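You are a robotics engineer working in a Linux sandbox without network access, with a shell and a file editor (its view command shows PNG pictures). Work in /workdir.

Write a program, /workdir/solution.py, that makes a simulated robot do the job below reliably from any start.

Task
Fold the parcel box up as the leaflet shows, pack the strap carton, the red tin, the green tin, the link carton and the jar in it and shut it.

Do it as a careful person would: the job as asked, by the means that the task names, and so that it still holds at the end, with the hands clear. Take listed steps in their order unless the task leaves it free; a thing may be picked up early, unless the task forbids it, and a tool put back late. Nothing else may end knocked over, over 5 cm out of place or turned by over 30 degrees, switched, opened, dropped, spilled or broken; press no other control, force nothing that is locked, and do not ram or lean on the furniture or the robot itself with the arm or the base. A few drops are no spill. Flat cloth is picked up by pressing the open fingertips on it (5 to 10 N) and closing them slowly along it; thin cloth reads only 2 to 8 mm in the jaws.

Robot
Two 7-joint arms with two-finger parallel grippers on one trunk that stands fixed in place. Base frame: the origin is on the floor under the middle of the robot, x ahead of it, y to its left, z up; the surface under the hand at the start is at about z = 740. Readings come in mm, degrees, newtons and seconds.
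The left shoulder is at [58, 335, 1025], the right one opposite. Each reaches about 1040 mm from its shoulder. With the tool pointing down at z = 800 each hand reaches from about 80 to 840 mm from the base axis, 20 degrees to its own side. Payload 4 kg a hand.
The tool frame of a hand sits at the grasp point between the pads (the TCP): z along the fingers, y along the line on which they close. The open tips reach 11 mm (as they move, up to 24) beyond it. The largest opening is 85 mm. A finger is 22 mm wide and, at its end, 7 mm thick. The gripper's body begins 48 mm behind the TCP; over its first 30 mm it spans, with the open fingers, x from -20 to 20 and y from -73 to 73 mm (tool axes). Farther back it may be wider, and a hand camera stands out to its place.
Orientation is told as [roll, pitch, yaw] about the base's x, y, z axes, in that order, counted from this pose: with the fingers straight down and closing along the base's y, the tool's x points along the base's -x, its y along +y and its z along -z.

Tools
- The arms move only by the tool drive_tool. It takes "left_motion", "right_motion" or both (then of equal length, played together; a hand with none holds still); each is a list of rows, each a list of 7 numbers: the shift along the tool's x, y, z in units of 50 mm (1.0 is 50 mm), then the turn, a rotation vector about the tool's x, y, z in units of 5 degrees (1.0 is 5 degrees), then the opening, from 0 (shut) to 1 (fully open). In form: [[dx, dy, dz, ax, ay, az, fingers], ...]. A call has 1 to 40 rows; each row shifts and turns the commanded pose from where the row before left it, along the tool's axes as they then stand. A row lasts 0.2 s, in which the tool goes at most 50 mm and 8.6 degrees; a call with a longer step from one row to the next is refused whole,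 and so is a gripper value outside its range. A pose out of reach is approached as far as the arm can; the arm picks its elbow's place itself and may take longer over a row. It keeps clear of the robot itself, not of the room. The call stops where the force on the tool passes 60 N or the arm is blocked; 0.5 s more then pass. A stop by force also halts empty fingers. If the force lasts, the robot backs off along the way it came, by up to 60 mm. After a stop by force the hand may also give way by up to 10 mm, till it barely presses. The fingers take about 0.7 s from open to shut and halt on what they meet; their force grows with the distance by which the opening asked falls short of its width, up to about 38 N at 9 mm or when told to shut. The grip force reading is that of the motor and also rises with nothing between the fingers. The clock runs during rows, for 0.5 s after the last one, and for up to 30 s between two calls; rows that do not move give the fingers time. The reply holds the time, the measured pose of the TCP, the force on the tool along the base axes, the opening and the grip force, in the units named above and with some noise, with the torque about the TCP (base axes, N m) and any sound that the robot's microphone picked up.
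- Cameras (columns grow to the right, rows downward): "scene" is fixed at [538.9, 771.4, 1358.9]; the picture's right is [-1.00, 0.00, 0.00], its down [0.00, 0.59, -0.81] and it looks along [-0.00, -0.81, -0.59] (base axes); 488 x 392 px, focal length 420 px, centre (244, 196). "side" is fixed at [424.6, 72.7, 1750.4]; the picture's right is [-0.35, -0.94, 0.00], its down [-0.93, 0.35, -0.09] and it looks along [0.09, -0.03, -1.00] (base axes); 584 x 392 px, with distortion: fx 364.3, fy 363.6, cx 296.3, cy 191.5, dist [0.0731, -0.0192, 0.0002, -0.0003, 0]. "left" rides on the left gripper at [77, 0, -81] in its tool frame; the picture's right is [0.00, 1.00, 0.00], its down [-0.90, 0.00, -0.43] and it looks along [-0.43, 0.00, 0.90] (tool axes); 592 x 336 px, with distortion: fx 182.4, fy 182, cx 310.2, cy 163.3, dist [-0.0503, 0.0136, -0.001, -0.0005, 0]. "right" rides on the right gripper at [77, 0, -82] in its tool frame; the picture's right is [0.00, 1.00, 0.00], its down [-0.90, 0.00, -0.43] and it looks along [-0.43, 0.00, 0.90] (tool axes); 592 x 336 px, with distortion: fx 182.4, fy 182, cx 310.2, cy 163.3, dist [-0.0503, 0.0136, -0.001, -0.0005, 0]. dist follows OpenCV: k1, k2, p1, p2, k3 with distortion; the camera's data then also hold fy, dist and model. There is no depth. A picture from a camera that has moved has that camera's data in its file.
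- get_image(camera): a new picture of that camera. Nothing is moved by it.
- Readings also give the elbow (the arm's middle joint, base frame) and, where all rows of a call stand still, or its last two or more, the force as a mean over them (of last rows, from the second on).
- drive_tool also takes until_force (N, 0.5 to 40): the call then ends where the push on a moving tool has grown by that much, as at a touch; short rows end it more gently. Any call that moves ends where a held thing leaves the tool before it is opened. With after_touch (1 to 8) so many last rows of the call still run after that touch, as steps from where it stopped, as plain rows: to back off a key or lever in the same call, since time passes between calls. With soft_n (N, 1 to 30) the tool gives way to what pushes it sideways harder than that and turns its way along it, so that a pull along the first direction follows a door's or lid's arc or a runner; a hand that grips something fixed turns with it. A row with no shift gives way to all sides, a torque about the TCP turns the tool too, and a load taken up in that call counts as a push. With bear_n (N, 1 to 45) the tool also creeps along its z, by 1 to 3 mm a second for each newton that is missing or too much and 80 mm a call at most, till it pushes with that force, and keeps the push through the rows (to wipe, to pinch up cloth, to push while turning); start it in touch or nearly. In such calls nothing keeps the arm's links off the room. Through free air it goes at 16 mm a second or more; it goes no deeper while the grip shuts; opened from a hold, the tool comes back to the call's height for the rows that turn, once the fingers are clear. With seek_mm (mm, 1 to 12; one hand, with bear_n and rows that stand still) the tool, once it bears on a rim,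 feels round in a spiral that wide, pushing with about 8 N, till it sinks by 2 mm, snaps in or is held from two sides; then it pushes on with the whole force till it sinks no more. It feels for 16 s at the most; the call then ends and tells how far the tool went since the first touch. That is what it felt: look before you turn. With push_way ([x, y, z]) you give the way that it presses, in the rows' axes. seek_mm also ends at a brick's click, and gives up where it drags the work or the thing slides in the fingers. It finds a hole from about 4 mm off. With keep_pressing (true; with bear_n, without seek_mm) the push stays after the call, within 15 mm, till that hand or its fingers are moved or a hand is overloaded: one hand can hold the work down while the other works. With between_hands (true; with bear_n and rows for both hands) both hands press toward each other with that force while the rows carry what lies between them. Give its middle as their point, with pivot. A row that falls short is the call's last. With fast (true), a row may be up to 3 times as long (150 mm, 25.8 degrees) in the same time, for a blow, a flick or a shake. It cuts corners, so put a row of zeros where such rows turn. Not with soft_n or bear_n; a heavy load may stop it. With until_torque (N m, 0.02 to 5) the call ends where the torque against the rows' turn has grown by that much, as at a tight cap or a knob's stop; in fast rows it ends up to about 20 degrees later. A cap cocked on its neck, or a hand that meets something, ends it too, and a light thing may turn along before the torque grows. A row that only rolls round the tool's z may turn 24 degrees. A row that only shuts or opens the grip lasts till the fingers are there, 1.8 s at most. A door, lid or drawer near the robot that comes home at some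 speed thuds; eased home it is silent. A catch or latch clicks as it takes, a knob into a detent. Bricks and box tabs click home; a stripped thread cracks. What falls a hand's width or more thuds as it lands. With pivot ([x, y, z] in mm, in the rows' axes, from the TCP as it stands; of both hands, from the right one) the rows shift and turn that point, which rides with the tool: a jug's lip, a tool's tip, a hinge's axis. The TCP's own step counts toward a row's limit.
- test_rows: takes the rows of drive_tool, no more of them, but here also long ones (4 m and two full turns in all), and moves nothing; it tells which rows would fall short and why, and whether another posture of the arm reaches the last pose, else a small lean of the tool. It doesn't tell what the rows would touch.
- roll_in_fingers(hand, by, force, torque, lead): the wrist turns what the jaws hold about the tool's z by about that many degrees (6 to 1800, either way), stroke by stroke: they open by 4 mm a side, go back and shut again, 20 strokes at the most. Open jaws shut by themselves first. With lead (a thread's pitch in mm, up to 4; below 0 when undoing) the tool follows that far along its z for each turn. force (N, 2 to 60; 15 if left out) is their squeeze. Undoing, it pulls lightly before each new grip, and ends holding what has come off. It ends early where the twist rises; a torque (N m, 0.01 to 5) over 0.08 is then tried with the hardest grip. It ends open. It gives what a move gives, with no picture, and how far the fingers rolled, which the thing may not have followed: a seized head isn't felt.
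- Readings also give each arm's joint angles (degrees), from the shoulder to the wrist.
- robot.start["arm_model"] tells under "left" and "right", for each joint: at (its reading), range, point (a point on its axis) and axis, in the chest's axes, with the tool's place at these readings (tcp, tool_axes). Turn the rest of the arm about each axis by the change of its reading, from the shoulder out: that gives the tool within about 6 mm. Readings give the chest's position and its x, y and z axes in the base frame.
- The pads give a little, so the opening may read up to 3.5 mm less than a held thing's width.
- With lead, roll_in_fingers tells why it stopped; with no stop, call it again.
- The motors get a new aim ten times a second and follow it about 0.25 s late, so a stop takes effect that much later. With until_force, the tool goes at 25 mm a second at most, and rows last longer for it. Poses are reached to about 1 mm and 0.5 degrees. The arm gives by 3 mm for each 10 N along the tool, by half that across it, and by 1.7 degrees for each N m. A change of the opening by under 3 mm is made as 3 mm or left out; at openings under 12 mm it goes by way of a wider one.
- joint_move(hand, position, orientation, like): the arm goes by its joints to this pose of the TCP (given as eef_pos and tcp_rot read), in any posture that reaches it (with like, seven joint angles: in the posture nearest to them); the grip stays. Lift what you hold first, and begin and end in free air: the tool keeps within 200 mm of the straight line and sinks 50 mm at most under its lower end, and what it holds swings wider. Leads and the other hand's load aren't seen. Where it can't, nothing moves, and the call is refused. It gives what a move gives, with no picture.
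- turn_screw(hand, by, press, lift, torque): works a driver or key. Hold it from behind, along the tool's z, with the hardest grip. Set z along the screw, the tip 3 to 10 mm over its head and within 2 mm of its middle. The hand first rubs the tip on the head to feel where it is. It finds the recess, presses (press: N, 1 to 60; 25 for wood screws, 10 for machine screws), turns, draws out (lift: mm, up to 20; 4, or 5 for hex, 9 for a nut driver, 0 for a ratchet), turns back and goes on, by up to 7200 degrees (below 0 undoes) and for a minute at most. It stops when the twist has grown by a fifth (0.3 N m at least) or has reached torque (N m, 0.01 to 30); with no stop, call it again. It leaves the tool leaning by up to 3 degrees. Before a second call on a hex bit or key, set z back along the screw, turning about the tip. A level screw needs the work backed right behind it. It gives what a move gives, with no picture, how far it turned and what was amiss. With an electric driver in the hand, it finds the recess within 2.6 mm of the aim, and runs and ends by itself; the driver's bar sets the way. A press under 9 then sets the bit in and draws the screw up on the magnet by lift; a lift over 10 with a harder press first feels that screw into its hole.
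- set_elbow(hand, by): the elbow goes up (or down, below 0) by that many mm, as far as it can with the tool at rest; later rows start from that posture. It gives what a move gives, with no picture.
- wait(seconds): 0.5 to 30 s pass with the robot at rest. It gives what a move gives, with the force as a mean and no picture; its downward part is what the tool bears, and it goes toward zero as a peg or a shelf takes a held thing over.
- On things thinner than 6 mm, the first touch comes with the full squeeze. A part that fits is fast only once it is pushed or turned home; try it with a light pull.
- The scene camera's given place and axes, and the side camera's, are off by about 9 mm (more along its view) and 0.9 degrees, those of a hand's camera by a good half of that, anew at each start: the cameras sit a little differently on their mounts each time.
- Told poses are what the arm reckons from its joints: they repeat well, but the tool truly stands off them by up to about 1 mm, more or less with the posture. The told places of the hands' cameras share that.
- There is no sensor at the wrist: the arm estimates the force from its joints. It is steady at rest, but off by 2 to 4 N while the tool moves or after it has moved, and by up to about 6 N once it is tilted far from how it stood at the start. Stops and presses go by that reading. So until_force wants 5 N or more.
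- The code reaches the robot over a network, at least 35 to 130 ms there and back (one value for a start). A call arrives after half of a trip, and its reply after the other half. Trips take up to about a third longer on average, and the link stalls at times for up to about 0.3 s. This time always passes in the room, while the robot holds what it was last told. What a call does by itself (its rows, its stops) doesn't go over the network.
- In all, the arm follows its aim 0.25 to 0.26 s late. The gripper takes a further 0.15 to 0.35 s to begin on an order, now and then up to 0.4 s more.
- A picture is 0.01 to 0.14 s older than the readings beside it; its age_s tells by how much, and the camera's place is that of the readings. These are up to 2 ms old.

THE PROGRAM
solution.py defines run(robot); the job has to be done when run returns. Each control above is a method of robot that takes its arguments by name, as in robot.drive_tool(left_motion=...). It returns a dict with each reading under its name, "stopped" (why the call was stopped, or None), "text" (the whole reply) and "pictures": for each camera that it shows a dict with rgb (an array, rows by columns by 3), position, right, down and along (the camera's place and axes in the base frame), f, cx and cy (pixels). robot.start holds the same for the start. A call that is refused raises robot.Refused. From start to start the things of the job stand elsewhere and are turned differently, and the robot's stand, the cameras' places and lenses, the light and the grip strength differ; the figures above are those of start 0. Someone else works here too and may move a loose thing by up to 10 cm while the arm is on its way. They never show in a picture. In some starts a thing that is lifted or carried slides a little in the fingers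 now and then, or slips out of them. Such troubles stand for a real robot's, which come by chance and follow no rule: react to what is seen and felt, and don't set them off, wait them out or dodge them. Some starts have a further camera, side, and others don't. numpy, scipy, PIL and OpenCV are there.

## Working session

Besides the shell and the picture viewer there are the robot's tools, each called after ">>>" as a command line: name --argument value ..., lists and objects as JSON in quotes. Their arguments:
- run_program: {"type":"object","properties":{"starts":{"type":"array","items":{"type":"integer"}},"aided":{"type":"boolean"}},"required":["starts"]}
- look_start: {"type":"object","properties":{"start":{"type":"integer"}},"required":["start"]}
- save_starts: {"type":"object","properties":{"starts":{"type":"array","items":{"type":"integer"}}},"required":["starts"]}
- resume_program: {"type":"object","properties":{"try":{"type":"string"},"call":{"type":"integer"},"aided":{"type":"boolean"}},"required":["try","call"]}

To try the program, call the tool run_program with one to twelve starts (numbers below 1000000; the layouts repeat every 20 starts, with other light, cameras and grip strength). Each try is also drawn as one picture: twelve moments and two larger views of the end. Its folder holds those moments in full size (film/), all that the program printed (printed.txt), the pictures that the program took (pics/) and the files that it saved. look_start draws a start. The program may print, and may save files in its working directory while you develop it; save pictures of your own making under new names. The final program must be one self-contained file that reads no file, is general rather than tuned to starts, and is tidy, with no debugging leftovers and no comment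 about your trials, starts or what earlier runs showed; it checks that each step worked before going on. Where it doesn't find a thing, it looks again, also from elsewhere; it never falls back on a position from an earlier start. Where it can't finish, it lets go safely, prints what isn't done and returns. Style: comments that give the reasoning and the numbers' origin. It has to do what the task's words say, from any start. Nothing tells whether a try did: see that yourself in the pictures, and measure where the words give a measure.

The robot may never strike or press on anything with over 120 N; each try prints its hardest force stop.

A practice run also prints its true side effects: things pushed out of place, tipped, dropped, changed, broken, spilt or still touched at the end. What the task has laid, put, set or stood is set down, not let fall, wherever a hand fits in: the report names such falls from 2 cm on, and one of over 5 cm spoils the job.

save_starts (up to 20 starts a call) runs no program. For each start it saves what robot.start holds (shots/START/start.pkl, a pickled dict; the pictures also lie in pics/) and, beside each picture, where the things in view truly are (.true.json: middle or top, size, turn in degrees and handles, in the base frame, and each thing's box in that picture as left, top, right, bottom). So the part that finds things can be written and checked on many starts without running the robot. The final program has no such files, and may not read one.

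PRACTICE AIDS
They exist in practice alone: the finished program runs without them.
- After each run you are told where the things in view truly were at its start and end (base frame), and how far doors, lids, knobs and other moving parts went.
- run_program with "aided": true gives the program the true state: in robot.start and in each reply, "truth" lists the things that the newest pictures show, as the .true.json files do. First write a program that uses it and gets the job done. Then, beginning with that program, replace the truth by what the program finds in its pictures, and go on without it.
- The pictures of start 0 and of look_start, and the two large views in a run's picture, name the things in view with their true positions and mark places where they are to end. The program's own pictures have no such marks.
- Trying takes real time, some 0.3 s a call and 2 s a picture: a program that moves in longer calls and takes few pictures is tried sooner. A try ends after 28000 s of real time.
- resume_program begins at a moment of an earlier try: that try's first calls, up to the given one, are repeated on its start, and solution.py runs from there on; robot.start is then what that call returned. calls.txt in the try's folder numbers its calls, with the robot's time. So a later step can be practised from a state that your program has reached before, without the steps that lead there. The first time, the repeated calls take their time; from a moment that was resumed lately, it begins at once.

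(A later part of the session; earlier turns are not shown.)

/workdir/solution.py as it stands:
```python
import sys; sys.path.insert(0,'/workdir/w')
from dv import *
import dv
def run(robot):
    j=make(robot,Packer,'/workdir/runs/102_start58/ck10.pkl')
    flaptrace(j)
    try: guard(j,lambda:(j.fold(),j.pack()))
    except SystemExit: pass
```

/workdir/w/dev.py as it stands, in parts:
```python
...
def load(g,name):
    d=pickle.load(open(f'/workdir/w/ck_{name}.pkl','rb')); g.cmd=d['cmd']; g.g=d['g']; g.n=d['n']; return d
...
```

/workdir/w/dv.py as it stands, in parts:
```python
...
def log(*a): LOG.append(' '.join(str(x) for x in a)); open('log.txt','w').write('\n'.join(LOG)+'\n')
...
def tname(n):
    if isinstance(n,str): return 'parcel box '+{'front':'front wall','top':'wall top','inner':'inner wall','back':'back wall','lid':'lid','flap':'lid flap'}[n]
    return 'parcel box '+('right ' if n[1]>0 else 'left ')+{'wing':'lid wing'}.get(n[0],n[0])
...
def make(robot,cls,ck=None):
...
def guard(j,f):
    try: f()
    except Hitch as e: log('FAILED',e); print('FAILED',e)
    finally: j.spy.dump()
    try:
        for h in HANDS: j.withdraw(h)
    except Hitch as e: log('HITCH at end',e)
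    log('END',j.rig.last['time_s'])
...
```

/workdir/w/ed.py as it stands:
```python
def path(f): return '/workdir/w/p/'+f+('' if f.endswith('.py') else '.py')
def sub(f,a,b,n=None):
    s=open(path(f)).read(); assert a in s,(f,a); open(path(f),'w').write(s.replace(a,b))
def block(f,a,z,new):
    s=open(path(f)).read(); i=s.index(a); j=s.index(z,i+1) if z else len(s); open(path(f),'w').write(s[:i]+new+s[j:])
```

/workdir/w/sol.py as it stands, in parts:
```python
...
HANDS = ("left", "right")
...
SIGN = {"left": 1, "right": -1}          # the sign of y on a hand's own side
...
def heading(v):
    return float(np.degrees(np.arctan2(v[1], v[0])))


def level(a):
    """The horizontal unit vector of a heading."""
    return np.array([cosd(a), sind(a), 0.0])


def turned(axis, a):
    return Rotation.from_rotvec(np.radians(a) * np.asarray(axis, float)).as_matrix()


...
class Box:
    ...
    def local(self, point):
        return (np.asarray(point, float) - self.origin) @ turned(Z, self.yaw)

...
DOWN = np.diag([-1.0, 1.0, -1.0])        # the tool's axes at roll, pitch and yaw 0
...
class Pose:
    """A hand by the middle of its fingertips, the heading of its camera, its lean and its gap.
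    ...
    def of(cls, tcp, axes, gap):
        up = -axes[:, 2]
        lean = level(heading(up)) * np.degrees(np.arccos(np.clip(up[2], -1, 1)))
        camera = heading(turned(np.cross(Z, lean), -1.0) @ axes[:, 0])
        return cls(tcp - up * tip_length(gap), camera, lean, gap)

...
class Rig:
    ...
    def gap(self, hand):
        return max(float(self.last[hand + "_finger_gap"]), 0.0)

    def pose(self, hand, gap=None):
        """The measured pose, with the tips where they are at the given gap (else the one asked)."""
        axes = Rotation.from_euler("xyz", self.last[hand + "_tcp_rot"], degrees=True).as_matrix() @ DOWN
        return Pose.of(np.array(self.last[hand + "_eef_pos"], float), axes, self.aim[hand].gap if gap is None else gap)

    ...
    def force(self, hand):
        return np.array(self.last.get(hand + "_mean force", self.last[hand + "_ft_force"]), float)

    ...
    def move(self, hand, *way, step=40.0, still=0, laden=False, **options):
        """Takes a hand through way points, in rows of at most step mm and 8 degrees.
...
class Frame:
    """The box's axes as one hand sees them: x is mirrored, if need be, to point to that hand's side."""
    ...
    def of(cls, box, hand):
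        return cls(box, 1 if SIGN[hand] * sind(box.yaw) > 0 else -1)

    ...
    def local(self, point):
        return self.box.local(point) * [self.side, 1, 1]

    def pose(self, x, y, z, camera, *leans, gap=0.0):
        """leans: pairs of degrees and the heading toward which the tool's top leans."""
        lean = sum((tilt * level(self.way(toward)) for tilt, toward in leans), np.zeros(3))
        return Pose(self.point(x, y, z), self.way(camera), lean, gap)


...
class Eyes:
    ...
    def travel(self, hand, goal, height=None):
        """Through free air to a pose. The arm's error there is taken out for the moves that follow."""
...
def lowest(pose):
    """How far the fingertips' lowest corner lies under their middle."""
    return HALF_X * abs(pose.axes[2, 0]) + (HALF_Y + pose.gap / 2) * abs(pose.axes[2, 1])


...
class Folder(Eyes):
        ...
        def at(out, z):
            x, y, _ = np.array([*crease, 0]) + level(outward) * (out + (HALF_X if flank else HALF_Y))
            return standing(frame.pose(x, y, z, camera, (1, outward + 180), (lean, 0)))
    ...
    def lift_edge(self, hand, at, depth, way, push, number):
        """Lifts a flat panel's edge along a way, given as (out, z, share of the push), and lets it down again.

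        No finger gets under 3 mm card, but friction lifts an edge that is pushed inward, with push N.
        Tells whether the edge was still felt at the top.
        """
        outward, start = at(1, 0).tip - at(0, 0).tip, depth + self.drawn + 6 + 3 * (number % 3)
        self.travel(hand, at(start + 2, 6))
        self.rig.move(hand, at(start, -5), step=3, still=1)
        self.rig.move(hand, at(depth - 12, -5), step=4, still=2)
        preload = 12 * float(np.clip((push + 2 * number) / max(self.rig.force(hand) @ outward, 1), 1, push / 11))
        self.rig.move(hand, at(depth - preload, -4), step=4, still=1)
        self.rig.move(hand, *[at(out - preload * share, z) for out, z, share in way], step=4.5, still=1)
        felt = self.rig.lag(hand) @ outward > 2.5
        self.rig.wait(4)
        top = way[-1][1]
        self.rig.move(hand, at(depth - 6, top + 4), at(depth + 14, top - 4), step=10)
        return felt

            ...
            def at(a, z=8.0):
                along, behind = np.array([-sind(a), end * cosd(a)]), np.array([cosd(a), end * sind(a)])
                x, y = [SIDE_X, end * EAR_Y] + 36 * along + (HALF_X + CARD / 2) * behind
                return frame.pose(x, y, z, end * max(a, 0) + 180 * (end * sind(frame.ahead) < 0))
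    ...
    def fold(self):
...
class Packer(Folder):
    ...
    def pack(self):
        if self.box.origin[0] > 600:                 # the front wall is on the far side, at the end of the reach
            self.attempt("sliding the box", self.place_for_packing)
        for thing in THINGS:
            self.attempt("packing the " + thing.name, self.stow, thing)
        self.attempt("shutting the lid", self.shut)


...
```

```bash
cd /workdir/w; cat > lifts.py <<'E'
import pickle,glob,sys,re,numpy as np
from sol import *
for d in sorted(glob.glob('/workdir/runs/'+sys.argv[1]+'*')):
    J=pickle.load(open(d+'/J.pkl','rb')); steps=[(int(l.split()[3]),' '.join(l.split()[5:])) for l in open(d+'/log.txt') if l.startswith('STEP')]
    out=[]
    for h in HANDS:
        P=[]
        for n,k,s in J:
            A=Rotation.from_euler('xyz',s[h][3],degrees=True).as_matrix()@DOWN; p=Pose.of(np.array(s[h][2]),A,0); P.append((n,k,p.tip-Z*(740+lowest(p)),p))
        for i in range(1,len(P)-5):
            if P[i+4][1]=='wait' and P[i][2][2]<2.5 and np.linalg.norm(P[i][3].lean)<22:
                o=P[i][2]-P[i+2][2]; o[2]=0; o/=np.linalg.norm(o); sh=np.array([58,335*SIGN[h],0]); r=P[i][2]-sh; r[2]=0
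                st=[s for c,s in steps if c<=P[i][0]][-1]
                out.append((P[i][0],f"{st[8:]:14s} {h[0]} r={np.linalg.norm(r):.0f} cos={o@r/np.linalg.norm(r):+.2f} z:"+' '.join(f'{P[i+k][2][2]:5.1f}' for k in range(4))+'  in:'+' '.join(f'{(P[i][2]-P[i+k][2])@o:5.1f}' for k in range(1,4))))
    print(d[-11:]); 
    for n,s in sorted(out): print('  ',n,s)
E
python3 lifts.py 102
```

```text
102_start52
   36 a side [-1]    l r=510 cos=-0.46 z: -0.5  -1.0  -0.7  31.1  in:  9.4  10.1  24.0
   63 a side [1]     r r=387 cos=-0.62 z: -0.2  -0.2  -0.2  30.0  in:  9.4   9.4  22.1
   173 the front []   r r=404 cos=-0.68 z: -0.2  -0.1  -0.1  41.2  in: 16.5  16.6  39.5
   238 a wing [-1]    l r=569 cos=-0.38 z: -0.8  -0.5  -0.9  25.6  in: 14.9  16.0  27.7
   265 a wing [1]     r r=570 cos=-0.42 z: -0.1  -0.2  -0.3  24.9  in: 13.5  13.9  24.6
   291 the flap []    r r=714 cos=+0.93 z: -0.1   2.3   4.7  29.7  in: 12.6  13.4  28.2
102_start53
   37 a side [-1]    l r=443 cos=-0.01 z: -0.4  -0.6  -0.7  32.3  in:  9.5  10.8  25.8
   65 a side [1]     r r=438 cos=-0.83 z: -1.4  -1.6  -1.6  30.4  in:  9.3   9.6  24.2
   171 the front []   l r=387 cos=-0.63 z: -0.4  -0.2  -0.2  41.5  in: 16.6  16.7  39.7
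   236 a wing [-1]    l r=572 cos=-0.40 z: -0.5  -0.7  -0.6  24.9  in: 13.8  14.3  25.3
   263 a wing [1]     r r=578 cos=-0.38 z: -1.9  -2.1  -1.9  24.5  in: 14.7  15.9  27.5
   291 the flap []    l r=712 cos=+0.94 z: -0.7   2.0   2.2  29.2  in: 12.0  12.1  27.4
102_start54
   37 a side [-1]    l r=393 cos=-0.69 z: -0.1  -0.4  -0.5  30.2  in:  9.0   9.3  22.9
   63 a side [1]     r r=466 cos=-0.34 z: -0.2  -0.6  -0.2  31.6  in:  9.0   9.7  24.0
   175 the front []   l r=393 cos=-0.57 z: -0.2  -0.3  -0.3  42.5  in: 17.5  17.6  40.0
   241 a wing [-1]    l r=564 cos=-0.45 z: -0.2  -0.4  -0.6  24.8  in: 13.7  14.5  25.3
   268 a wing [1]     r r=572 cos=-0.41 z: -0.2  -0.5  -0.6  24.4  in: 14.0  14.5  25.0
   295 the flap []    l r=710 cos=+0.90 z: -0.6   1.6   2.6  29.0  in: 12.6  13.0  27.5
102_start55
   38 a side [-1]    l r=410 cos=-0.27 z: -0.4  -0.5  -0.3  31.5  in:  8.3   8.9  22.9
   66 a side [1]     r r=417 cos=-0.69 z: -0.5  -0.4  -0.4  29.3  in: 10.8  11.2  23.8
   177 the front []   l r=385 cos=-0.59 z: -0.2  -0.5  -0.5  42.0  in: 17.6  17.7  40.5
   244 a wing [-1]    l r=562 cos=-0.40 z: -0.5  -0.7  -0.7  25.1  in: 14.5  15.4  26.4
   271 a wing [1]     r r=584 cos=-0.41 z: -0.7  -0.6  -0.6  26.1  in: 14.0  14.6  27.2
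   298 the flap []    l r=710 cos=+0.92 z: -0.3   2.4   4.2  29.8  in: 12.6  12.9  28.7
102_start56
   37 a side [-1]    l r=445 cos=-0.69 z: -0.1  -0.4  -0.4  29.6  in:  9.2   9.4  21.7
   64 a side [1]     r r=337 cos=-0.25 z: -1.0  -0.9  -0.9  30.1  in:  9.7  10.0  23.3
   175 the front []   r r=306 cos=-0.63 z: -0.7  -0.7  -0.7  40.9  in: 16.9  17.1  40.1
   240 a wing [-1]    l r=605 cos=-0.53 z: -0.1   0.1  -0.3  24.1  in: 15.5  16.1  25.5
   266 a wing [1]     r r=548 cos=-0.22 z: -1.3  -1.4  -1.5  26.2  in: 11.0  11.6  24.7
   292 the flap []    r r=695 cos=+0.95 z: -1.5   2.3   3.1  28.4  in: 12.4  12.4  28.1
102_start57
   37 a side [-1]    l r=413 cos=-0.50 z: -0.1  -0.1  -0.1  30.0  in:  8.4   8.4  20.8
   64 a side [1]     r r=403 cos=-0.56 z: -0.4  -0.5  -0.5  30.0  in: 10.1  10.3  23.0
   163 the front []   l r=364 cos=-0.63 z: -0.1  -0.2  -0.2  41.4  in: 16.0  16.0  39.5
   232 a wing [-1]    l r=574 cos=-0.46 z:  0.1   0.0  -0.1  24.8  in: 12.8  13.1  23.1
   260 a wing [1]     r r=571 cos=-0.44 z: -0.6  -0.4  -0.3  24.1  in: 13.0  13.4  23.4
   287 the flap []    r r=710 cos=+0.94 z: -0.6   1.4   1.9  29.1  in: 12.1  12.1  27.2
102_start58
   39 a side [-1]    l r=400 cos=-0.45 z: -0.2  -0.3  -0.3  30.5  in:  8.5   8.7  22.2
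   67 a side [1]     r r=354 cos=-0.63 z: -0.3  -0.5  -0.5  29.8  in:  8.7   8.7  22.2
   176 the front []   r r=388 cos=-0.61 z: -0.2  -0.1  -0.1  41.2  in: 17.3  17.3  39.1
   243 a wing [-1]    l r=564 cos=-0.43 z:  0.1   0.3   0.2  23.7  in: 15.5  16.1  25.4
   269 a wing [1]     r r=580 cos=-0.38 z: -0.4  -0.6  -0.4  25.1  in: 11.7  12.3  23.4
   295 the flap []    r r=716 cos=+0.93 z: -0.5   2.2   2.1  23.7  in: 22.6  37.0  41.4
   331 the flap []    r r=724 cos=+0.94 z: -0.3   2.1   2.2  24.1  in: 26.2  40.5  44.7
   367 the flap []    r r=735 cos=+0.97 z: -0.4   1.8   3.3  28.4  in: 19.7  21.6  35.8
102_start59
   35 a side [-1]    l r=460 cos=-0.84 z: -0.1  -0.3  -0.3  29.1  in:  8.5   8.6  20.6
   61 a side [1]     r r=412 cos=-0.07 z: -0.1  -0.3  -0.3  31.7  in:  9.0   9.8  23.9
   167 the front []   r r=351 cos=-0.74 z: -0.1  -0.2  -0.2  40.8  in: 17.9  18.1  40.0
   231 a wing [-1]    l r=586 cos=-0.50 z: -0.0  -0.1  -0.2  23.6  in: 14.0  14.3  31.7
   270 a wing [-1]    l r=587 cos=-0.57 z: -0.0  -0.1  -0.1  24.3  in: 11.6  11.5  28.3
   296 a wing [1]     r r=564 cos=-0.32 z: -0.3  -0.3  -0.4  24.6  in: 13.2  13.8  24.3
   323 the flap []    r r=712 cos=+0.96 z: -0.1   1.7   3.3  29.5  in: 12.0  12.3  27.3
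```

```bash
cd /workdir/w; python3 lifts.py 08[67] | awk '/start/ || /cos=\+/'; python3 lifts.py 08[567] | grep -c "a side";  python3 lifts.py 08[567] | grep -E "a side|a wing" | awk '$NF>26.5 && /side/ || $NF>28 && /wing/'
```

```text
086_start34
   296 the flap []    l r=702 cos=+0.93 z: -0.6   1.3   3.2  29.1  in:  3.8   4.3  19.1
086_start35
   330 the flap []    r r=707 cos=+0.92 z: -0.4   0.9   2.1  28.6  in:  4.4   4.7  18.9
086_start36
   294 the flap []    r r=695 cos=+0.99 z: -0.6   1.4   3.0  29.3  in:  3.7   4.2  18.7
086_start37
   288 the flap []    r r=707 cos=+0.90 z: -0.4   2.8   2.9  29.4  in:  4.1   4.2  19.4
086_start38
   299 the flap []    r r=704 cos=+1.00 z: -0.7   2.1   2.9  29.3  in:  3.6   3.5  18.1
086_start39
   284 the flap []    r r=710 cos=+0.93 z: -0.4   2.6   3.7  30.4  in:  3.1   3.3  19.3
087_start40
   40 a side [-1]    l r=494 cos=+0.17 z: -0.6  -0.5  -0.4  33.2  in:  7.2   7.9  23.2
   291 the flap []    l r=708 cos=+0.94 z: -0.4   2.1   2.0  23.0  in: 14.5  28.4  33.1
   328 the flap []    l r=717 cos=+0.93 z: -0.5   2.0   2.1  23.7  in: 17.0  31.2  35.8
   365 the flap []    l r=727 cos=+0.97 z: -0.5   2.8   4.3  24.1  in:  9.0  10.3  31.1
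087_start41
   178 the front []   r r=678 cos=+0.90 z:  2.2   2.0   2.3  41.8  in: 14.6  23.6  40.2
   186 the front []   r r=680 cos=+0.87 z: -0.7   1.6   2.4  44.2  in:  6.5   6.9  19.9
087_start42
   291 the flap []    l r=705 cos=+0.95 z: -0.5   1.9   2.9  29.5  in:  3.6   3.9  19.3
087_start43
   177 the front []   r r=682 cos=+0.85 z: -0.5   0.3   1.3  43.7  in:  5.8   6.1  18.1
087_start44
   37 a side [-1]    l r=532 cos=+0.03 z:  0.0  -0.3  -0.3  32.7  in:  7.6   8.5  23.4
   290 the flap []    r r=707 cos=+0.95 z: -0.1   1.8   2.7  29.3  in:  3.1   3.2  17.9
087_start45
   295 the flap []    r r=704 cos=+0.92 z: -0.2   0.9   1.5  28.1  in:  4.3   4.6  18.3
087_start46
   168 the front []   l r=679 cos=+0.89 z:  2.0   1.7   1.7  41.6  in: 14.1  23.3  40.2
   176 the front []   l r=682 cos=+0.90 z: -1.0   2.4   3.2  41.7  in:  7.3   7.6  22.6
   184 the front []   l r=685 cos=+0.96 z: -1.0   5.1   7.1  43.6  in:  8.4   9.4  36.6
087_start47
   176 the front []   l r=699 cos=+0.90 z: -0.5   1.7   2.4  44.9  in:  5.3   6.2  20.3
44
   32 a side [-1]    l r=509 cos=-0.39 z: -0.5  -0.7  -0.7  29.7  in:  7.3   8.0  29.1
   58 a side [-1]    l r=508 cos=-0.33 z: -0.5  -0.6  -0.7  30.0  in: 11.7  12.1  28.3
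   38 a side [-1]    l r=411 cos=-0.29 z: -0.0  -0.0  -0.1  30.3  in:  7.8   8.1  28.4
```

```bash
cd /workdir/w; python3 - <<'E'
from ed import *
sub('e_fold','''        self.travel(hand, at(start + 2, 6))
        self.rig.move(hand, at(start, -5), step=3, still=1)
        self.rig.move(hand, at(depth - 12, -5), step=4, still=2)
''','''        # As the arm gives, a push toward the shoulder lifts the hand by about 0.6 mm for each mm of
        # preload. It would climb onto the card, so it is asked that much deeper.
        rise = 0.6 * max(outward @ level(heading(at(0, 0).tip - self.rig.shoulder[hand])), 0)
        self.travel(hand, at(start + 2, 6))
        self.rig.move(hand, at(start, -5 - 6 * rise), step=3, still=1)
        self.rig.move(hand, at(depth - 12, -5 - 12 * rise), step=4, still=2)
''')
sub('e_fold','at(depth - preload, -4), step=4','at(depth - preload, -4 - preload * rise), step=4')
E
./mk 102_start59 8 "flaptrace(j); HIDE.remove('wing')"; sed -i 's/    guard(j,\(.*\))$/    try: guard(j,\1)\n    except SystemExit: pass/' /workdir/solution.py
```

```text
STEP 8 call 221 t=564 folding a wing [-1]
```

>>> resume_program --try "102_start59" --call 221 --aided true

```text
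start 59: the program ran to its end; ended at 637 s after 75 calls; force stops 0; side effects: post lid is still touched; picture: runs/104_start59/film.png
truly, at the start (base frame, mm): parcel box middle [435.0, -125.0, 741.0], turned -79.0 degrees; strap carton middle [691.0, 123.0, 749.0], turned 96.0 degrees; parcel box inside top [437.0, -125.0, 743.0], turned -79.0 degrees; red tin middle [548.0, 149.0, 752.0], turned 99.0 degrees; green tin middle [593.0, -340.0, 752.0], turned 118.0 degrees; link carton middle [448.0, -445.0, 749.0], turned -126.0 degrees; jar middle [512.0, -373.0, 754.0], turned 35.0 degrees; parcel box left side middle [412.0, 0.0, 741.0], turned to 0.0 degrees (shut 90.0, open 0.0); parcel box left front ear middle [320.0, -17.0, 741.0], turned to -0.0 degrees (shut 90.0, open 0.0); parcel box left back ear middle [500.0, 17.0, 741.0], turned to 0.0 degrees (shut 90.0, open 0.0); parcel box front wall middle [346.0, -142.0, 741.0], turned to -0.0 degrees (shut 90.0, open 0.0); parcel box wall top middle [322.0, -147.0, 741.0], turned to -0.0 degrees (shut 90.0, open 0.0); parcel box inner wall middle [298.0, -151.0, 741.0], turned to -0.0 degrees (shut 90.0, open 0.0); parcel box back wall middle [524.0, -109.0, 741.0], turned to -0.0 degrees (shut 90.0, open 0.0); parcel box left lid wing middle [589.0, 24.0, 741.0], turned to 0.0 degrees (shut 90.0, open 0.0); parcel box right side middle [459.0, -251.0, 741.0], turned to 0.0 degrees (shut 90.0, open 0.0)
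truly, at the end (base frame, mm): parcel box middle [412.0, -48.0, 742.0], turned -90.0 degrees; strap carton middle [691.0, 123.0, 749.0], turned 96.0 degrees; parcel box inside top [413.0, -48.0, 743.0], turned -90.0 degrees; red tin middle [548.0, 149.0, 752.0], turned 99.0 degrees; green tin middle [593.0, -340.0, 752.0], turned 118.0 degrees; link carton middle [448.0, -445.0, 749.0], turned -126.0 degrees; jar middle [512.0, -373.0, 754.0], turned 35.0 degrees; parcel box lid middle [588.0, -47.0, 741.0], turned to 0.1 degrees (shut 90.0, open 0.0); parcel box left lid wing middle [590.0, 53.0, 757.0], turned to 94.9 degrees (shut 90.0, open 0.0); parcel box lid flap middle [669.0, -47.0, 741.0], turned to 0.2 degrees (shut 90.0, open 0.0); parcel box right lid wing middle [591.0, -165.0, 742.0], turned to 0.4 degrees (shut 90.0, open 0.0); parcel box back wall middle [503.0, -48.0, 741.0], turned to -0.1 degrees (shut 90.0, open 0.0); parcel box right back ear middle [481.0, -130.0, 763.0], turned to 83.7 degrees (shut 90.0, open 0.0); parcel box left back ear middle [479.0, 34.0, 763.0], turned to 85.2 degrees (shut 90.0, open 0.0); parcel box left side middle [411.0, 58.0, 763.0], turned to 90.1 degrees (shut 90.0, open 0.0); parcel box right side middle [412.0, -155.0, 763.0], turned to 90.3 degrees (shut 90.0, open 0.0)
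truly, parts that move: parcel box left side turns from 90 (shut) to 0 (open) degrees: 0 at the start, 0 to 151.4 on the way, 90.1 at the end; parcel box left front ear turns from 90 (shut) to 0 (open) degrees: -0 at the start, -47.3 to 142.9 on the way, 89.5 at the end; parcel box left back ear turns from 90 (shut) to 0 (open) degrees: 0 at the start, -47.3 to 145.4 on the way, 85.2 at the end; parcel box front wall turns from 90 (shut) to 0 (open) degrees: -0 at the start, -0.1 to 90.7 on the way, 89.3 at the end; parcel box wall top turns from 90 (shut) to 0 (open) degrees: -0 at the start, -0 to 98.7 on the way, 90.6 at the end; parcel box inner wall turns from 90 (shut) to 0 (open) degrees: -0 at the start, -0 to 108.4 on the way, 88.5 at the end; parcel box back wall turns from 90 (shut) to 0 (open) degrees: -0 at the start, -0.3 to 0.5 on the way, -0.1 at the end; parcel box left lid wing turns from 90 (shut) to 0 (open) degrees: 0 at the start, 0 to 160.7 on the way, 94.9 at the end
```

```bash
cd /workdir/runs; cat $(ls -d [01]* | tail -1)/log.txt | sed 's/front=[0-9]* top=[0-9]*\( inner=[0-9]*\)\?//' | cut -c1-220 | sed -n 3,22p; cd ../w; ./mk 102_start58 10 "flaptrace(j)"; sed -i 's/    guard(j,\(.*\))$/    try: guard(j,\1)\n    except SystemExit: pass/' /workdir/solution.py
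```

```text
  [157. 189. 110.] n233 l[157.3 187.9 110.4] F[ 0.9 -0.4  1. ] r[-28.8 190.8   7.9] F[-7.7 -9.  32.4] g53.9 | [0.1 0.8 2. ] -0.2 t0
  [157. 189.  40.] n235 l[157.4 188.4  40.1] F[3.5 0.4 1.2] r[-28.7 190.8   7.9] F[-7.6 -8.8 32. ] g53.9 | [0.1 0.8 2. ] -0.2 t0
  [157.  189.    6.1] n237 l[156.5 188.9   7.4] F[2.3 0.4 1. ] r[-28.7 190.8   7.9] F[-7.6 -8.9 32.2] g53.9 | [0.1 0.8 2. ] -0.2 t0
  [157.  189.    6.1] n239 l[157.9 188.5   6.1] F[2.1 0.6 1.8] r[-28.7 190.8   7.9] F[-7.7 -8.7 32.2] g53.7 | [0.1 0.8 2. ] -0.2 t0
  [155.  189.   -4.9] n241 l[156.6 188.    0.2] F[ 5.1 -4.2  9.7] r[-28.6 190.8   8. ] F[-7.5 -8.3 32. ] g53.7 | [0.1 0.8 2. ] -0.2 t0
  [132.  189.   -4.9] n243 l[142.  190.9   0.4] F[13.5 -0.8  8.6] r[-28.6 190.8   8. ] F[-7.7 -8.5 31.9] g53.7 | [0.1 0.8 2. ] -0.2 t0
  [127.1 189.   -3.9] n245 l[141.2 191.1   0.3] F[19.3 -3.4 10.2] r[-28.6 190.9   8. ] F[-7.6 -8.3 31.8] g53.7 | [0.1 0.8 2. ] -0.2 t0
  [127.6 189.    3.7] n247 l[141.2 191.1   1.8] F[16.5 -0.2  0.1] r[-28.6 190.9   7.9] F[-7.8 -8.7 32.1] g53.7 | [0.1 0.8 2. ] -0.2 t0 W-=3
  [127.9 189.    6.3] n249 l[141.  191.1   4.6] F[14.3  2.1 -1.1] r[-28.6 191.    7.9] F[-7.7 -8.7 32.1] g53.7 | [0.1 0.8 2. ] -0.2 t0 W-=8
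  [128.  189.    8.2] n251 l[140.8 191.1   6. ] F[13.9  2.4 -2.1] r[-28.6 191.    7.9] F[-7.7 -8.7 32.2] g53.7 | [0.1 0.8 2. ] -0.2 t0 W-=10
  [128.  189.   10.1] n253 l[140.3 191.    7.7] F[13.1  2.2 -2.3] r[-28.6 191.    7.9] F[-7.8 -8.7 32.1] g53.7 | [0.1 0.8 2. ] -0.2 t0 W-=13
  [127.8 189.   12. ] n255 l[140.  191.1   9.7] F[12.1  2.9 -2.7] r[-28.6 191.    7.9] F[-7.8 -8.6 32.3] g53.7 | [0.1 0.8 2. ] -0.2 t0 W-=16
  [127.4 189.   13.8] n257 l[139.6 191.   11.3] F[12.1  3.3 -2.5] r[-28.6 191.    7.9] F[-7.8 -8.5 32.2] g53.7 | [0.1 0.8 2. ] -0.2 t0 W-=19
  [126.9 189.   15.6] n259 l[138.5 190.8  13.9] F[12.7  2.1 -1. ] r[-28.6 191.    7.9] F[-7.7 -8.6 32.3] g53.7 | [0.1 0.8 2. ] -0.2 t0 W-=23
  [126.3 189.   17.3] n261 l[137.7 190.7  15.9] F[12.6  2.  -0.9] r[-28.6 191.    7.9] F[-7.7 -8.6 32.2] g53.7 | [0.1 0.8 2. ] -0.2 t0 W-=27
  [125.5 189.   18.9] n263 l[136.7 190.8  17.7] F[13.4  0.6  1.6] r[-28.6 191.    8. ] F[-7.7 -8.5 32. ] g53.7 | [0.1 0.8 2. ] -0.2 t0 W-=30
  [124.5 189.   20.4] n265 l[135.  190.8  20. ] F[12.7  0.7  0.8] r[-28.6 191.    8. ] F[-7.7 -8.5 32.1] g53.7 | [0.1 0.8 2. ] -0.2 t0 W-=35
  [123.5 189.   21.9] n267 l[133.5 190.8  22.4] F[11.9  0.5  1.7] r[-28.6 191.1   8. ] F[-7.6 -8.4 31.9] g53.7 | [0.1 0.8 2. ] -0.2 t0 W-=40
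  [122.3 189.   23.2] n269 l[131.9 190.9  24.1] F[12.9  0.5  3.1] r[-28.6 191.1   8. ] F[-7.7 -8.4 32.1] g53.7 | [0.1 0.8 2. ] -0.2 t0 W-=43
  [138.  189.   27.2] n272 l[138.3 188.6  27.8] F[ 2.2 -1.4 -1.4] r[-28.6 191.1   8. ] F[-7.7 -8.4 32.2] g53.7 | [0.1 1.8 2. ] -0.2 t0 W-=22
STEP 10 call 286 t=738 folding the flap []
```

>>> resume_program --try "102_start58" --call 286 --aided true

```text
start 58: the program ran to its end; ended at 812 s after 72 calls; force stops 0; side effects: post lid is still touched; picture: runs/105_start58/film.png
truly, at the start (base frame, mm): parcel box middle [413.0, 12.0, 741.0], turned -94.0 degrees; strap carton middle [520.0, 236.0, 749.0], turned 150.0 degrees; parcel box inside top [415.0, 12.0, 743.0], turned -94.0 degrees; red tin middle [411.0, 252.0, 752.0], turned 150.0 degrees; green tin middle [400.0, -180.0, 752.0], turned -93.0 degrees; link carton middle [390.0, -287.0, 749.0], turned -56.0 degrees; jar middle [548.0, -195.0, 754.0], turned 113.0 degrees; parcel box left back ear middle [513.0, 132.0, 741.0], turned to 0.0 degrees (shut 90.0, open 0.0); parcel box left side middle [423.0, 140.0, 741.0], turned to 0.0 degrees (shut 90.0, open 0.0); parcel box right back ear middle [493.0, -123.0, 741.0], turned to 0.0 degrees (shut 90.0, open 0.0); parcel box left lid wing middle [601.0, 116.0, 741.0], turned to 0.0 degrees (shut 90.0, open 0.0); parcel box right lid wing middle [583.0, -120.0, 741.0], turned to 0.0 degrees (shut 90.0, open 0.0); parcel box right side middle [404.0, -116.0, 741.0], turned to 0.0 degrees (shut 90.0, open 0.0); parcel box left front ear middle [331.0, 147.0, 741.0], turned to -0.0 degrees (shut 90.0, open 0.0); parcel box back wall middle [504.0, 5.0, 741.0], turned to -0.0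 degrees (shut 90.0, open 0.0); parcel box lid middle [589.0, -2.0, 741.0], turned to -0.0 degrees (shut 90.0, open 0.0)
truly, at the end (base frame, mm): parcel box middle [424.0, -16.0, 742.0], turned -88.0 degrees; strap carton middle [520.0, 236.0, 749.0], turned 150.0 degrees; parcel box inside top [426.0, -16.0, 743.0], turned -88.0 degrees; red tin middle [411.0, 252.0, 752.0], turned 150.0 degrees; green tin middle [400.0, -180.0, 752.0], turned -93.0 degrees; link carton middle [390.0, -287.0, 749.0], turned -56.0 degrees; jar middle [548.0, -195.0, 754.0], turned 113.0 degrees; parcel box lid middle [600.0, -9.0, 741.0], turned to 0.2 degrees (shut 90.0, open 0.0); parcel box back wall middle [515.0, -12.0, 741.0], turned to -0.2 degrees (shut 90.0, open 0.0); parcel box right lid wing middle [607.0, -110.0, 757.0], turned to 94.4 degrees (shut 90.0, open 0.0); parcel box lid flap middle [681.0, -6.0, 741.0], turned to 0.1 degrees (shut 90.0, open 0.0); parcel box right back ear middle [495.0, -95.0, 763.0], turned to 84.4 degrees (shut 90.0, open 0.0); parcel box left back ear middle [489.0, 69.0, 763.0], turned to 84.5 degrees (shut 90.0, open 0.0); parcel box left lid wing middle [599.0, 92.0, 757.0], turned to 92.9 degrees (shut 90.0, open 0.0); parcel box right side middle [428.0, -122.0, 763.0], turned to 89.7 degrees (shut 90.0, open 0.0); parcel box left side middle [420.0, 91.0, 763.0], turned to 90.0 degrees (shut 90.0, open 0.0)
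truly, parts that move: parcel box left back ear turns from 90 (shut) to 0 (open) degrees: 0 at the start, 0 to 84.6 on the way, 84.5 at the end; parcel box left side turns from 90 (shut) to 0 (open) degrees: 0 at the start, 0 to 90.1 on the way, 90 at the end; parcel box right back ear turns from 90 (shut) to 0 (open) degrees: 0 at the start, 0 to 84.5 on the way, 84.4 at the end; parcel box left lid wing turns from 90 (shut) to 0 (open) degrees: 0 at the start, 0 to 93 on the way, 92.9 at the end; parcel box right lid wing turns from 90 (shut) to 0 (open) degrees: 0 at the start, 0 to 94.5 on the way, 94.4 at the end; parcel box right side turns from 90 (shut) to 0 (open) degrees: 0 at the start, 0 to 89.8 on the way, 89.7 at the end; parcel box left front ear turns from 90 (shut) to 0 (open) degrees: -0 at the start, -0 to -0 on the way, -0 at the end; parcel box back wall turns from 90 (shut) to 0 (open) degrees: -0 at the start, -0.2 to -0 on the way, -0.2 at the end
```

```bash
cd /workdir/runs; cat $(ls -d [01]* | tail -1)/log.txt | sed 's/front=[0-9]* top=[0-9]*\( inner=[0-9]*\)\?//' | cut -c1-220 | sed -n 6,34p
```

```text
  [ 55.  298.    6.5] n301 l[ 48.  151.    7.9] F[ -7.2 -16.7  39.3] r[ 54.2 298.1   6.5] F[ 0.2 -0.9 -0.7] | [2.8 6.  2. ] -0.5 t0
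  [ 55.  296.   -7.8] n303 l[ 48.  151.1   7.9] F[ -6.9 -16.2  38.8] r[ 54.7 297.9   0. ] F[ 1.8 -3.  10.7] | [2.8 6.  2. ] -0.5 t0
  [ 55.  270.  -11.2] n305 l[ 48.  151.2   7.9] F[ -6.9 -16.2  39. ] r[ 54.1 279.    2.4] F[-0.2  8.3 12.8] | [2.8 6.  2. ] -0.5 t0
  [ 55.  255.8 -18.1] n307 l[ 48.1 151.2   7.9] F[ -6.7 -16.   38.9] r[ 54.1 268.8   2.5] F[ 0.8 11.4 20.8] | [2.8 6.  2. ] -0.5 t0
  [ 55.  256.6   4.1] n309 l[ 48.2 151.3   8.1] F[ -6.9 -16.2  39. ] r[ 54.7 257.2   3.8] F[ 0.6 -0.8 -1.4] | [2.8 6.  2. ] -0.5 t0
  [ 55.  257.2   6.7] n311 l[ 48.2 151.3   8.1] F[ -6.8 -16.1  39. ] r[ 54.3 257.6   6. ] F[-0.4 -0.6 -2. ] | [2.8 6.  2. ] -0.5 t0
  [ 55.  257.7   8.6] n313 l[ 48.2 151.4   8.1] F[ -6.7 -16.   39. ] r[ 54.3 258.3   7.7] F[-0.7 -1.1 -1.7] | [2.8 6.  2. ] -0.5 t0
  [ 55.  258.   10.5] n315 l[ 48.2 151.4   8.1] F[ -6.7 -16.   38.8] r[ 54.1 258.3   9.8] F[ 0.  -1.5 -1.7] | [2.8 6.  2. ] -0.5 t0
  [ 55.  258.1  12.4] n317 l[ 48.3 151.5   8.1] F[ -6.6 -15.9  38.9] r[ 53.9 258.2  12.4] F[ 0.3 -1.2 -0.8] | [2.8 6.  2. ] -0.5 t0
  [ 55.  258.   14.2] n319 l[ 48.3 151.5   8.1] F[ -6.6 -15.8  39.1] r[ 54.9 258.4  13.1] F[-0.2 -0.9  0.2] | [2.8 6.  2. ] -0.5 t0
  [ 55.  257.8  16. ] n321 l[ 48.3 151.6   8.1] F[ -6.5 -15.8  38.9] r[ 54.  257.6  15.3] F[-0.3 -0.7 -0.2] | [2.8 6.  2. ] -0.5 t0
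  [ 55.  257.5  17.6] n323 l[ 48.3 151.6   8.1] F[ -6.5 -15.7  38.8] r[ 54.8 257.8  16.9] F[-0.3 -0.9 -0.8] | [2.8 6.  2. ] -0.5 t0
  [ 55.  257.   19.3] n325 l[ 48.3 151.7   8.1] F[ -6.5 -15.7  38.8] r[ 54.2 257.1  18.8] F[-0.8 -0.5 -1.3] | [2.8 6.  2. ] -0.5 t0
  [ 55.  256.4  20.8] n327 l[ 48.4 151.7   8.1] F[ -6.5 -15.6  38.8] r[ 54.2 256.3  20.4] F[-0.2 -1.3 -0.6] | [2.8 6.  2. ] -0.5 t0
  [ 55.  255.6  22.3] n329 l[ 48.5 151.8   8.1] F[ -6.4 -15.5  38.7] r[ 53.8 255.7  22.1] F[-0.  -1.1 -1.3] | [2.8 6.  2. ] -0.5 t0
  [ 55.  254.7  23.6] n331 l[ 48.5 151.8   8.1] F[ -6.4 -15.4  38.7] r[ 53.8 255.2  23.7] F[-0.3 -1.5 -0.5] | [2.8 6.  2. ] -0.5 t0
  [ 55.  276.   27.6] n334 l[ 48.7 152.2   7.8] F[ -6.2 -15.   38.5] r[ 54.3 275.9  26.8] F[-1.8 -1.5  0.7] | [2.8 6.  2. ] -0.5 t0
  [ 55.  296.   19.6] n336 l[ 48.7 152.3   7.8] F[ -6.3 -15.   38.9] r[ 54.1 295.9  18.6] F[-0.9 -1.9  0.2] | [2.8 6.  2. ] -0.5 t0
  [ 55.  290.    5.5] n338 l[ 48.7 152.3   7.8] F[ -6.2 -15.   38.4] r[ 54.3 290.3   4.8] F[ 0.1 -1.5  0. ] | [2.8 6.  2. ] -0.5 t0
  [ 55.  280.    6.5] n340 l[ 48.7 152.4   7.8] F[ -5.8 -14.7  38.1] r[ 53.8 279.9   6. ] F[ 0.3 -1.  -0.9] | [2.8 7.  2. ] -0.5 t0
  [ 55.  271.8  14.3] n342 l[ 48.7 152.4   7.8] F[ -6.  -14.9  38.5] r[ 54.  272.1  14.1] F[ 0.1 -0.1 -1. ] | [2.8 7.  2. ] -0.5 t0
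  [ 55.  259.6  20.9] n344 l[ 48.7 152.5   7.8] F[ -5.9 -14.7  38.4] r[ 53.8 260.5  21. ] F[ 0.7 -0.3 -0.7] | [2.8 7.  2. ] -0.5 t0
  [ 55.  245.5  27.2] n346 l[ 48.8 152.5   7.8] F[ -5.7 -14.6  38.2] r[ 53.5 246.3  27.3] F[ 0.2  1.4 -2.1] | [3.8 6.9 2. ] -0.5 t0
  [ 55.  243.4  27. ] n348 l[ 48.8 152.6   7.8] F[ -5.7 -14.6  38.2] r[ 53.3 244.   26.4] F[-0.3  1.2 -0.8] | [3.8 6.9 2. ] -0.5 t0
  [ 55.  241.3  26.6] n350 l[ 48.8 152.6   7.8] F[ -5.7 -14.5  38.3] r[ 53.2 242.   26.1] F[-0.5  0.5 -1.2] | [3.8 6.9 2. ] -0.5 t0
  [ 55.  239.3  26. ] n352 l[ 48.8 152.6   7.8] F[ -5.6 -14.4  38.2] r[ 53.2 240.   25.8] F[-0.2 -0.1 -1.1] | [3.8 6.9 2. ] -0.5 t0
  [ 55.  237.3  25.3] n354 l[ 48.8 152.7   7.8] F[ -5.6 -14.4  38.2] r[ 53.8 237.9  25.3] F[ 0.   0.1 -1.6] | [3.8 6.9 2. ] -0.5 t0
  [ 55.  235.4  24.4] n356 l[ 48.8 152.7   7.8] F[ -5.6 -14.4  38.1] r[ 53.8 235.7  24.4] F[-0.8 -0.6 -1.8] | [3.8 6.9 2. ] -0.5 t0
```

```bash
cd /workdir/w; cat > /workdir/solution.py <<'F'
import sys; sys.path.insert(0,'/workdir/w')
from dv import *
import dv
def run(robot):
    j=make(robot,Packer,'/workdir/runs/102_start58/ck10.pkl')
    def le(hand,at,depth,way,push,number):
        fr=Frame.of(j.box,hand)
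        for dz in (-5,-10):
          j.travel(hand, at(51, 6))
          j.rig.move(hand, at(49,dz), step=3, still=1)
          for out in range(47,20,-2):
            j.rig.move(hand, at(out,dz), step=3, still=2)
            T={t['name']:t for t in j.spy.get_image(camera='scene')['truth']}
            p=j.rig.pose(hand); f=T.get(tname('flap'))
            log(out,fr.local(p.tip)-[0,247,0],j.rig.force(hand)@turned(Z,j.box.yaw),p.lean@turned(Z,j.box.yaw),j.rig.gap(hand),f and (f['now'],j.box.local(f['centre'])))
            if fr.local(p.tip)[1]-247<34: break
          j.rig.move(hand, at(out,20), step=5)
        raise SystemExit
    j.lift_edge=le
    try: guard(j,lambda:(j.fold(),j.pack()))
    except SystemExit: pass
F
```

```text
(no output)
```

>>> resume_program --try "102_start58" --call 286 --aided true

```text
start 58: the program ran to its end; ended at 802 s after 58 calls; force stops 0; side effects: post lid is still touched; picture: runs/106_start58/film.png
truly, at the start (base frame, mm): parcel box middle [413.0, 12.0, 741.0], turned -94.0 degrees; strap carton middle [520.0, 236.0, 749.0], turned 150.0 degrees; parcel box inside top [415.0, 12.0, 743.0], turned -94.0 degrees; red tin middle [411.0, 252.0, 752.0], turned 150.0 degrees; green tin middle [400.0, -180.0, 752.0], turned -93.0 degrees; link carton middle [390.0, -287.0, 749.0], turned -56.0 degrees; jar middle [548.0, -195.0, 754.0], turned 113.0 degrees; parcel box left back ear middle [513.0, 132.0, 741.0], turned to 0.0 degrees (shut 90.0, open 0.0); parcel box left side middle [423.0, 140.0, 741.0], turned to 0.0 degrees (shut 90.0, open 0.0); parcel box right back ear middle [493.0, -123.0, 741.0], turned to 0.0 degrees (shut 90.0, open 0.0); parcel box left lid wing middle [601.0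, 116.0, 741.0], turned to 0.0 degrees (shut 90.0, open 0.0); parcel box right lid wing middle [583.0, -120.0, 741.0], turned to 0.0 degrees (shut 90.0, open 0.0); parcel box right side middle [404.0, -116.0, 741.0], turned to 0.0 degrees (shut 90.0, open 0.0); parcel box left front ear middle [331.0, 147.0, 741.0], turned to -0.0 degrees (shut 90.0, open 0.0); parcel box back wall middle [504.0, 5.0, 741.0], turned to -0.0 degrees (shut 90.0, open 0.0); parcel box lid middle [589.0, -2.0, 741.0], turned to -0.0 degrees (shut 90.0, open 0.0)
truly, at the end (base frame, mm): parcel box middle [424.0, -16.0, 742.0], turned -88.0 degrees; strap carton middle [520.0, 236.0, 749.0], turned 150.0 degrees; parcel box inside top [425.0, -15.0, 743.0], turned -88.0 degrees; red tin middle [411.0, 252.0, 752.0], turned 150.0 degrees; green tin middle [400.0, -180.0, 752.0], turned -93.0 degrees; link carton middle [390.0, -287.0, 749.0], turned -56.0 degrees; jar middle [548.0, -195.0, 754.0], turned 113.0 degrees; parcel box lid middle [600.0, -9.0, 741.0], turned to 0.3 degrees (shut 90.0, open 0.0); parcel box back wall middle [514.0, -12.0, 741.0], turned to -0.2 degrees (shut 90.0, open 0.0); parcel box lid flap middle [681.0, -6.0, 741.0], turned to 0.1 degrees (shut 90.0, open 0.0); parcel box right lid wing middle [606.0, -110.0, 757.0], turned to 94.4 degrees (shut 90.0, open 0.0); parcel box right back ear middle [495.0, -95.0, 763.0], turned to 84.4 degrees (shut 90.0, open 0.0); parcel box left back ear middle [489.0, 69.0, 763.0], turned to 84.5 degrees (shut 90.0, open 0.0); parcel box left lid wing middle [599.0, 92.0, 757.0], turned to 92.9 degrees (shut 90.0, open 0.0); parcel box right side middle [428.0, -122.0, 763.0], turned to 89.7 degrees (shut 90.0, open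 0.0); parcel box left side middle [420.0, 91.0, 763.0], turned to 90.0 degrees (shut 90.0, open 0.0)
truly, parts that move: parcel box left back ear turns from 90 (shut) to 0 (open) degrees: 0 at the start, 0 to 84.6 on the way, 84.5 at the end; parcel box left side turns from 90 (shut) to 0 (open) degrees: 0 at the start, 0 to 90.1 on the way, 90 at the end; parcel box right back ear turns from 90 (shut) to 0 (open) degrees: 0 at the start, 0 to 84.5 on the way, 84.4 at the end; parcel box left lid wing turns from 90 (shut) to 0 (open) degrees: 0 at the start, 0 to 93 on the way, 92.9 at the end; parcel box right lid wing turns from 90 (shut) to 0 (open) degrees: 0 at the start, 0 to 94.5 on the way, 94.4 at the end; parcel box right side turns from 90 (shut) to 0 (open) degrees: 0 at the start, 0 to 89.8 on the way, 89.7 at the end; parcel box left front ear turns from 90 (shut) to 0 (open) degrees: -0 at the start, -0 to -0 on the way, -0 at the end; parcel box back wall turns from 90 (shut) to 0 (open) degrees: -0 at the start, -0.2 to -0 on the way, -0.2 at the end
```

```bash
cd /workdir/runs; cat $(ls -d [01]* | tail -1)/log.txt | cut -c1-220
```

```text
STEP 10 call 286 t=738 folding the flap []
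47 [55.  49.6  0.1] [-1.3  2.8  3.5] [ 2.  -1.4  0. ] 0.0 (0.2, array([  5.2, 263.1,   2. ]))
45 [55.  48.3  0.1] [-1.   3.2  3. ] [ 2.1 -1.5  0. ] 0.0 (0.2, array([  5.2, 263.1,   2. ]))
43 [55.2 46.1  0.1] [-0.1  3.7  3.1] [ 2.  -1.5  0. ] 0.0 (0.2, array([  5.2, 263.1,   2. ]))
41 [54.8 44.3  0. ] [-0.7  3.7  3.3] [ 2.  -1.5  0. ] 0.0 (0.2, array([  5.2, 263.1,   2. ]))
39 [55.  42.3  0.1] [-0.4  4.1  3.8] [ 2.  -1.5  0. ] 0.0 (0.2, array([  5.2, 263.1,   2. ]))
37 [54.8 40.1  0.1] [0.1 3.9 3.2] [ 2.  -1.5  0. ] 0.0 (0.2, array([  5.2, 263.1,   2. ]))
35 [54.7 39.4  0.2] [0.3 3.8 3.5] [ 2.1 -1.6  0. ] 0.0 (-0.0, array([  5.2, 263.1,   1. ]))
33 [54.6 36.9  2. ] [-0.5  3.1  3.7] [ 2.1 -1.6  0. ] 0.0 (-0.1, array([  5.2, 263.1,   1. ]))
31 [55.  35.7  2.1] [-1.1  3.8  4.1] [ 2.1 -1.7  0. ] 0.0 (-0.1, array([  5.2, 263.1,   1. ]))
29 [55.  33.8  2.5] [-1.6  3.7  5.3] [ 2.1 -1.8  0. ] 0.0 (-0.1, array([  5.2, 263.1,   1. ]))
47 [54.7 51.   0. ] [ 1.  -0.7 12.9] [ 2.  -1.7  0. ] 0.0 (0.1, array([  5.2, 263.1,   1. ]))
45 [54.8 50.9  0. ] [ 0.8  1.4 11.9] [ 2.  -1.9  0. ] 0.0 (0.1, array([  5.2, 264.1,   1. ]))
43 [55.1 49.8  0.2] [ 0.2  4.1 10.6] [ 2.1 -2.1  0. ] 0.0 (0.1, array([  5.2, 264.1,   1. ]))
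41 [55.  47.7  0. ] [ 0.5  5.2 11.3] [ 2.  -2.1  0. ] 0.0 (0.1, array([  5.2, 264.1,   1. ]))
39 [54.9 45.6  0. ] [-0.3  5.1 11.5] [ 2.  -2.1  0. ] 0.0 (0.1, array([  5.2, 264.1,   1. ]))
37 [55.1 44.1  0.1] [-0.6  5.4 10.9] [ 2.  -2.1  0. ] 0.0 (0.1, array([  5.2, 264.1,   1. ]))
35 [54.9 41.8  0.1] [-0.6  5.6 10.7] [ 2.  -2.1  0. ] 0.0 (0.1, array([  5.2, 264.1,   1. ]))
33 [54.8 39.9  0. ] [-0.7  5.6 11.1] [ 2.1 -2.   0. ] 0.0 (-0.0, array([  5.2, 264.1,   1. ]))
31 [54.9 38.   0.2] [-1.4  6.1 11.1] [ 2.1 -2.   0. ] 0.0 (-0.1, array([  5.2, 264.1,   1. ]))
29 [55.1 37.1  1.1] [-0.4  5.4 12.5] [ 2.2 -2.2  0. ] 0.0 (-0.1, array([  5.2, 264.1,   1. ]))
27 [54.8 35.1  2.2] [-0.7  7.2 13.5] [ 2.1 -2.4  0. ] 0.0 (-0.1, array([  5.2, 264.1,   1. ]))
25 [55.  33.   2.5] [-0.6  7.1 13.5] [ 2.1 -2.3  0. ] 0.0 (-0.1, array([  5.2, 264.1,   1. ]))
```

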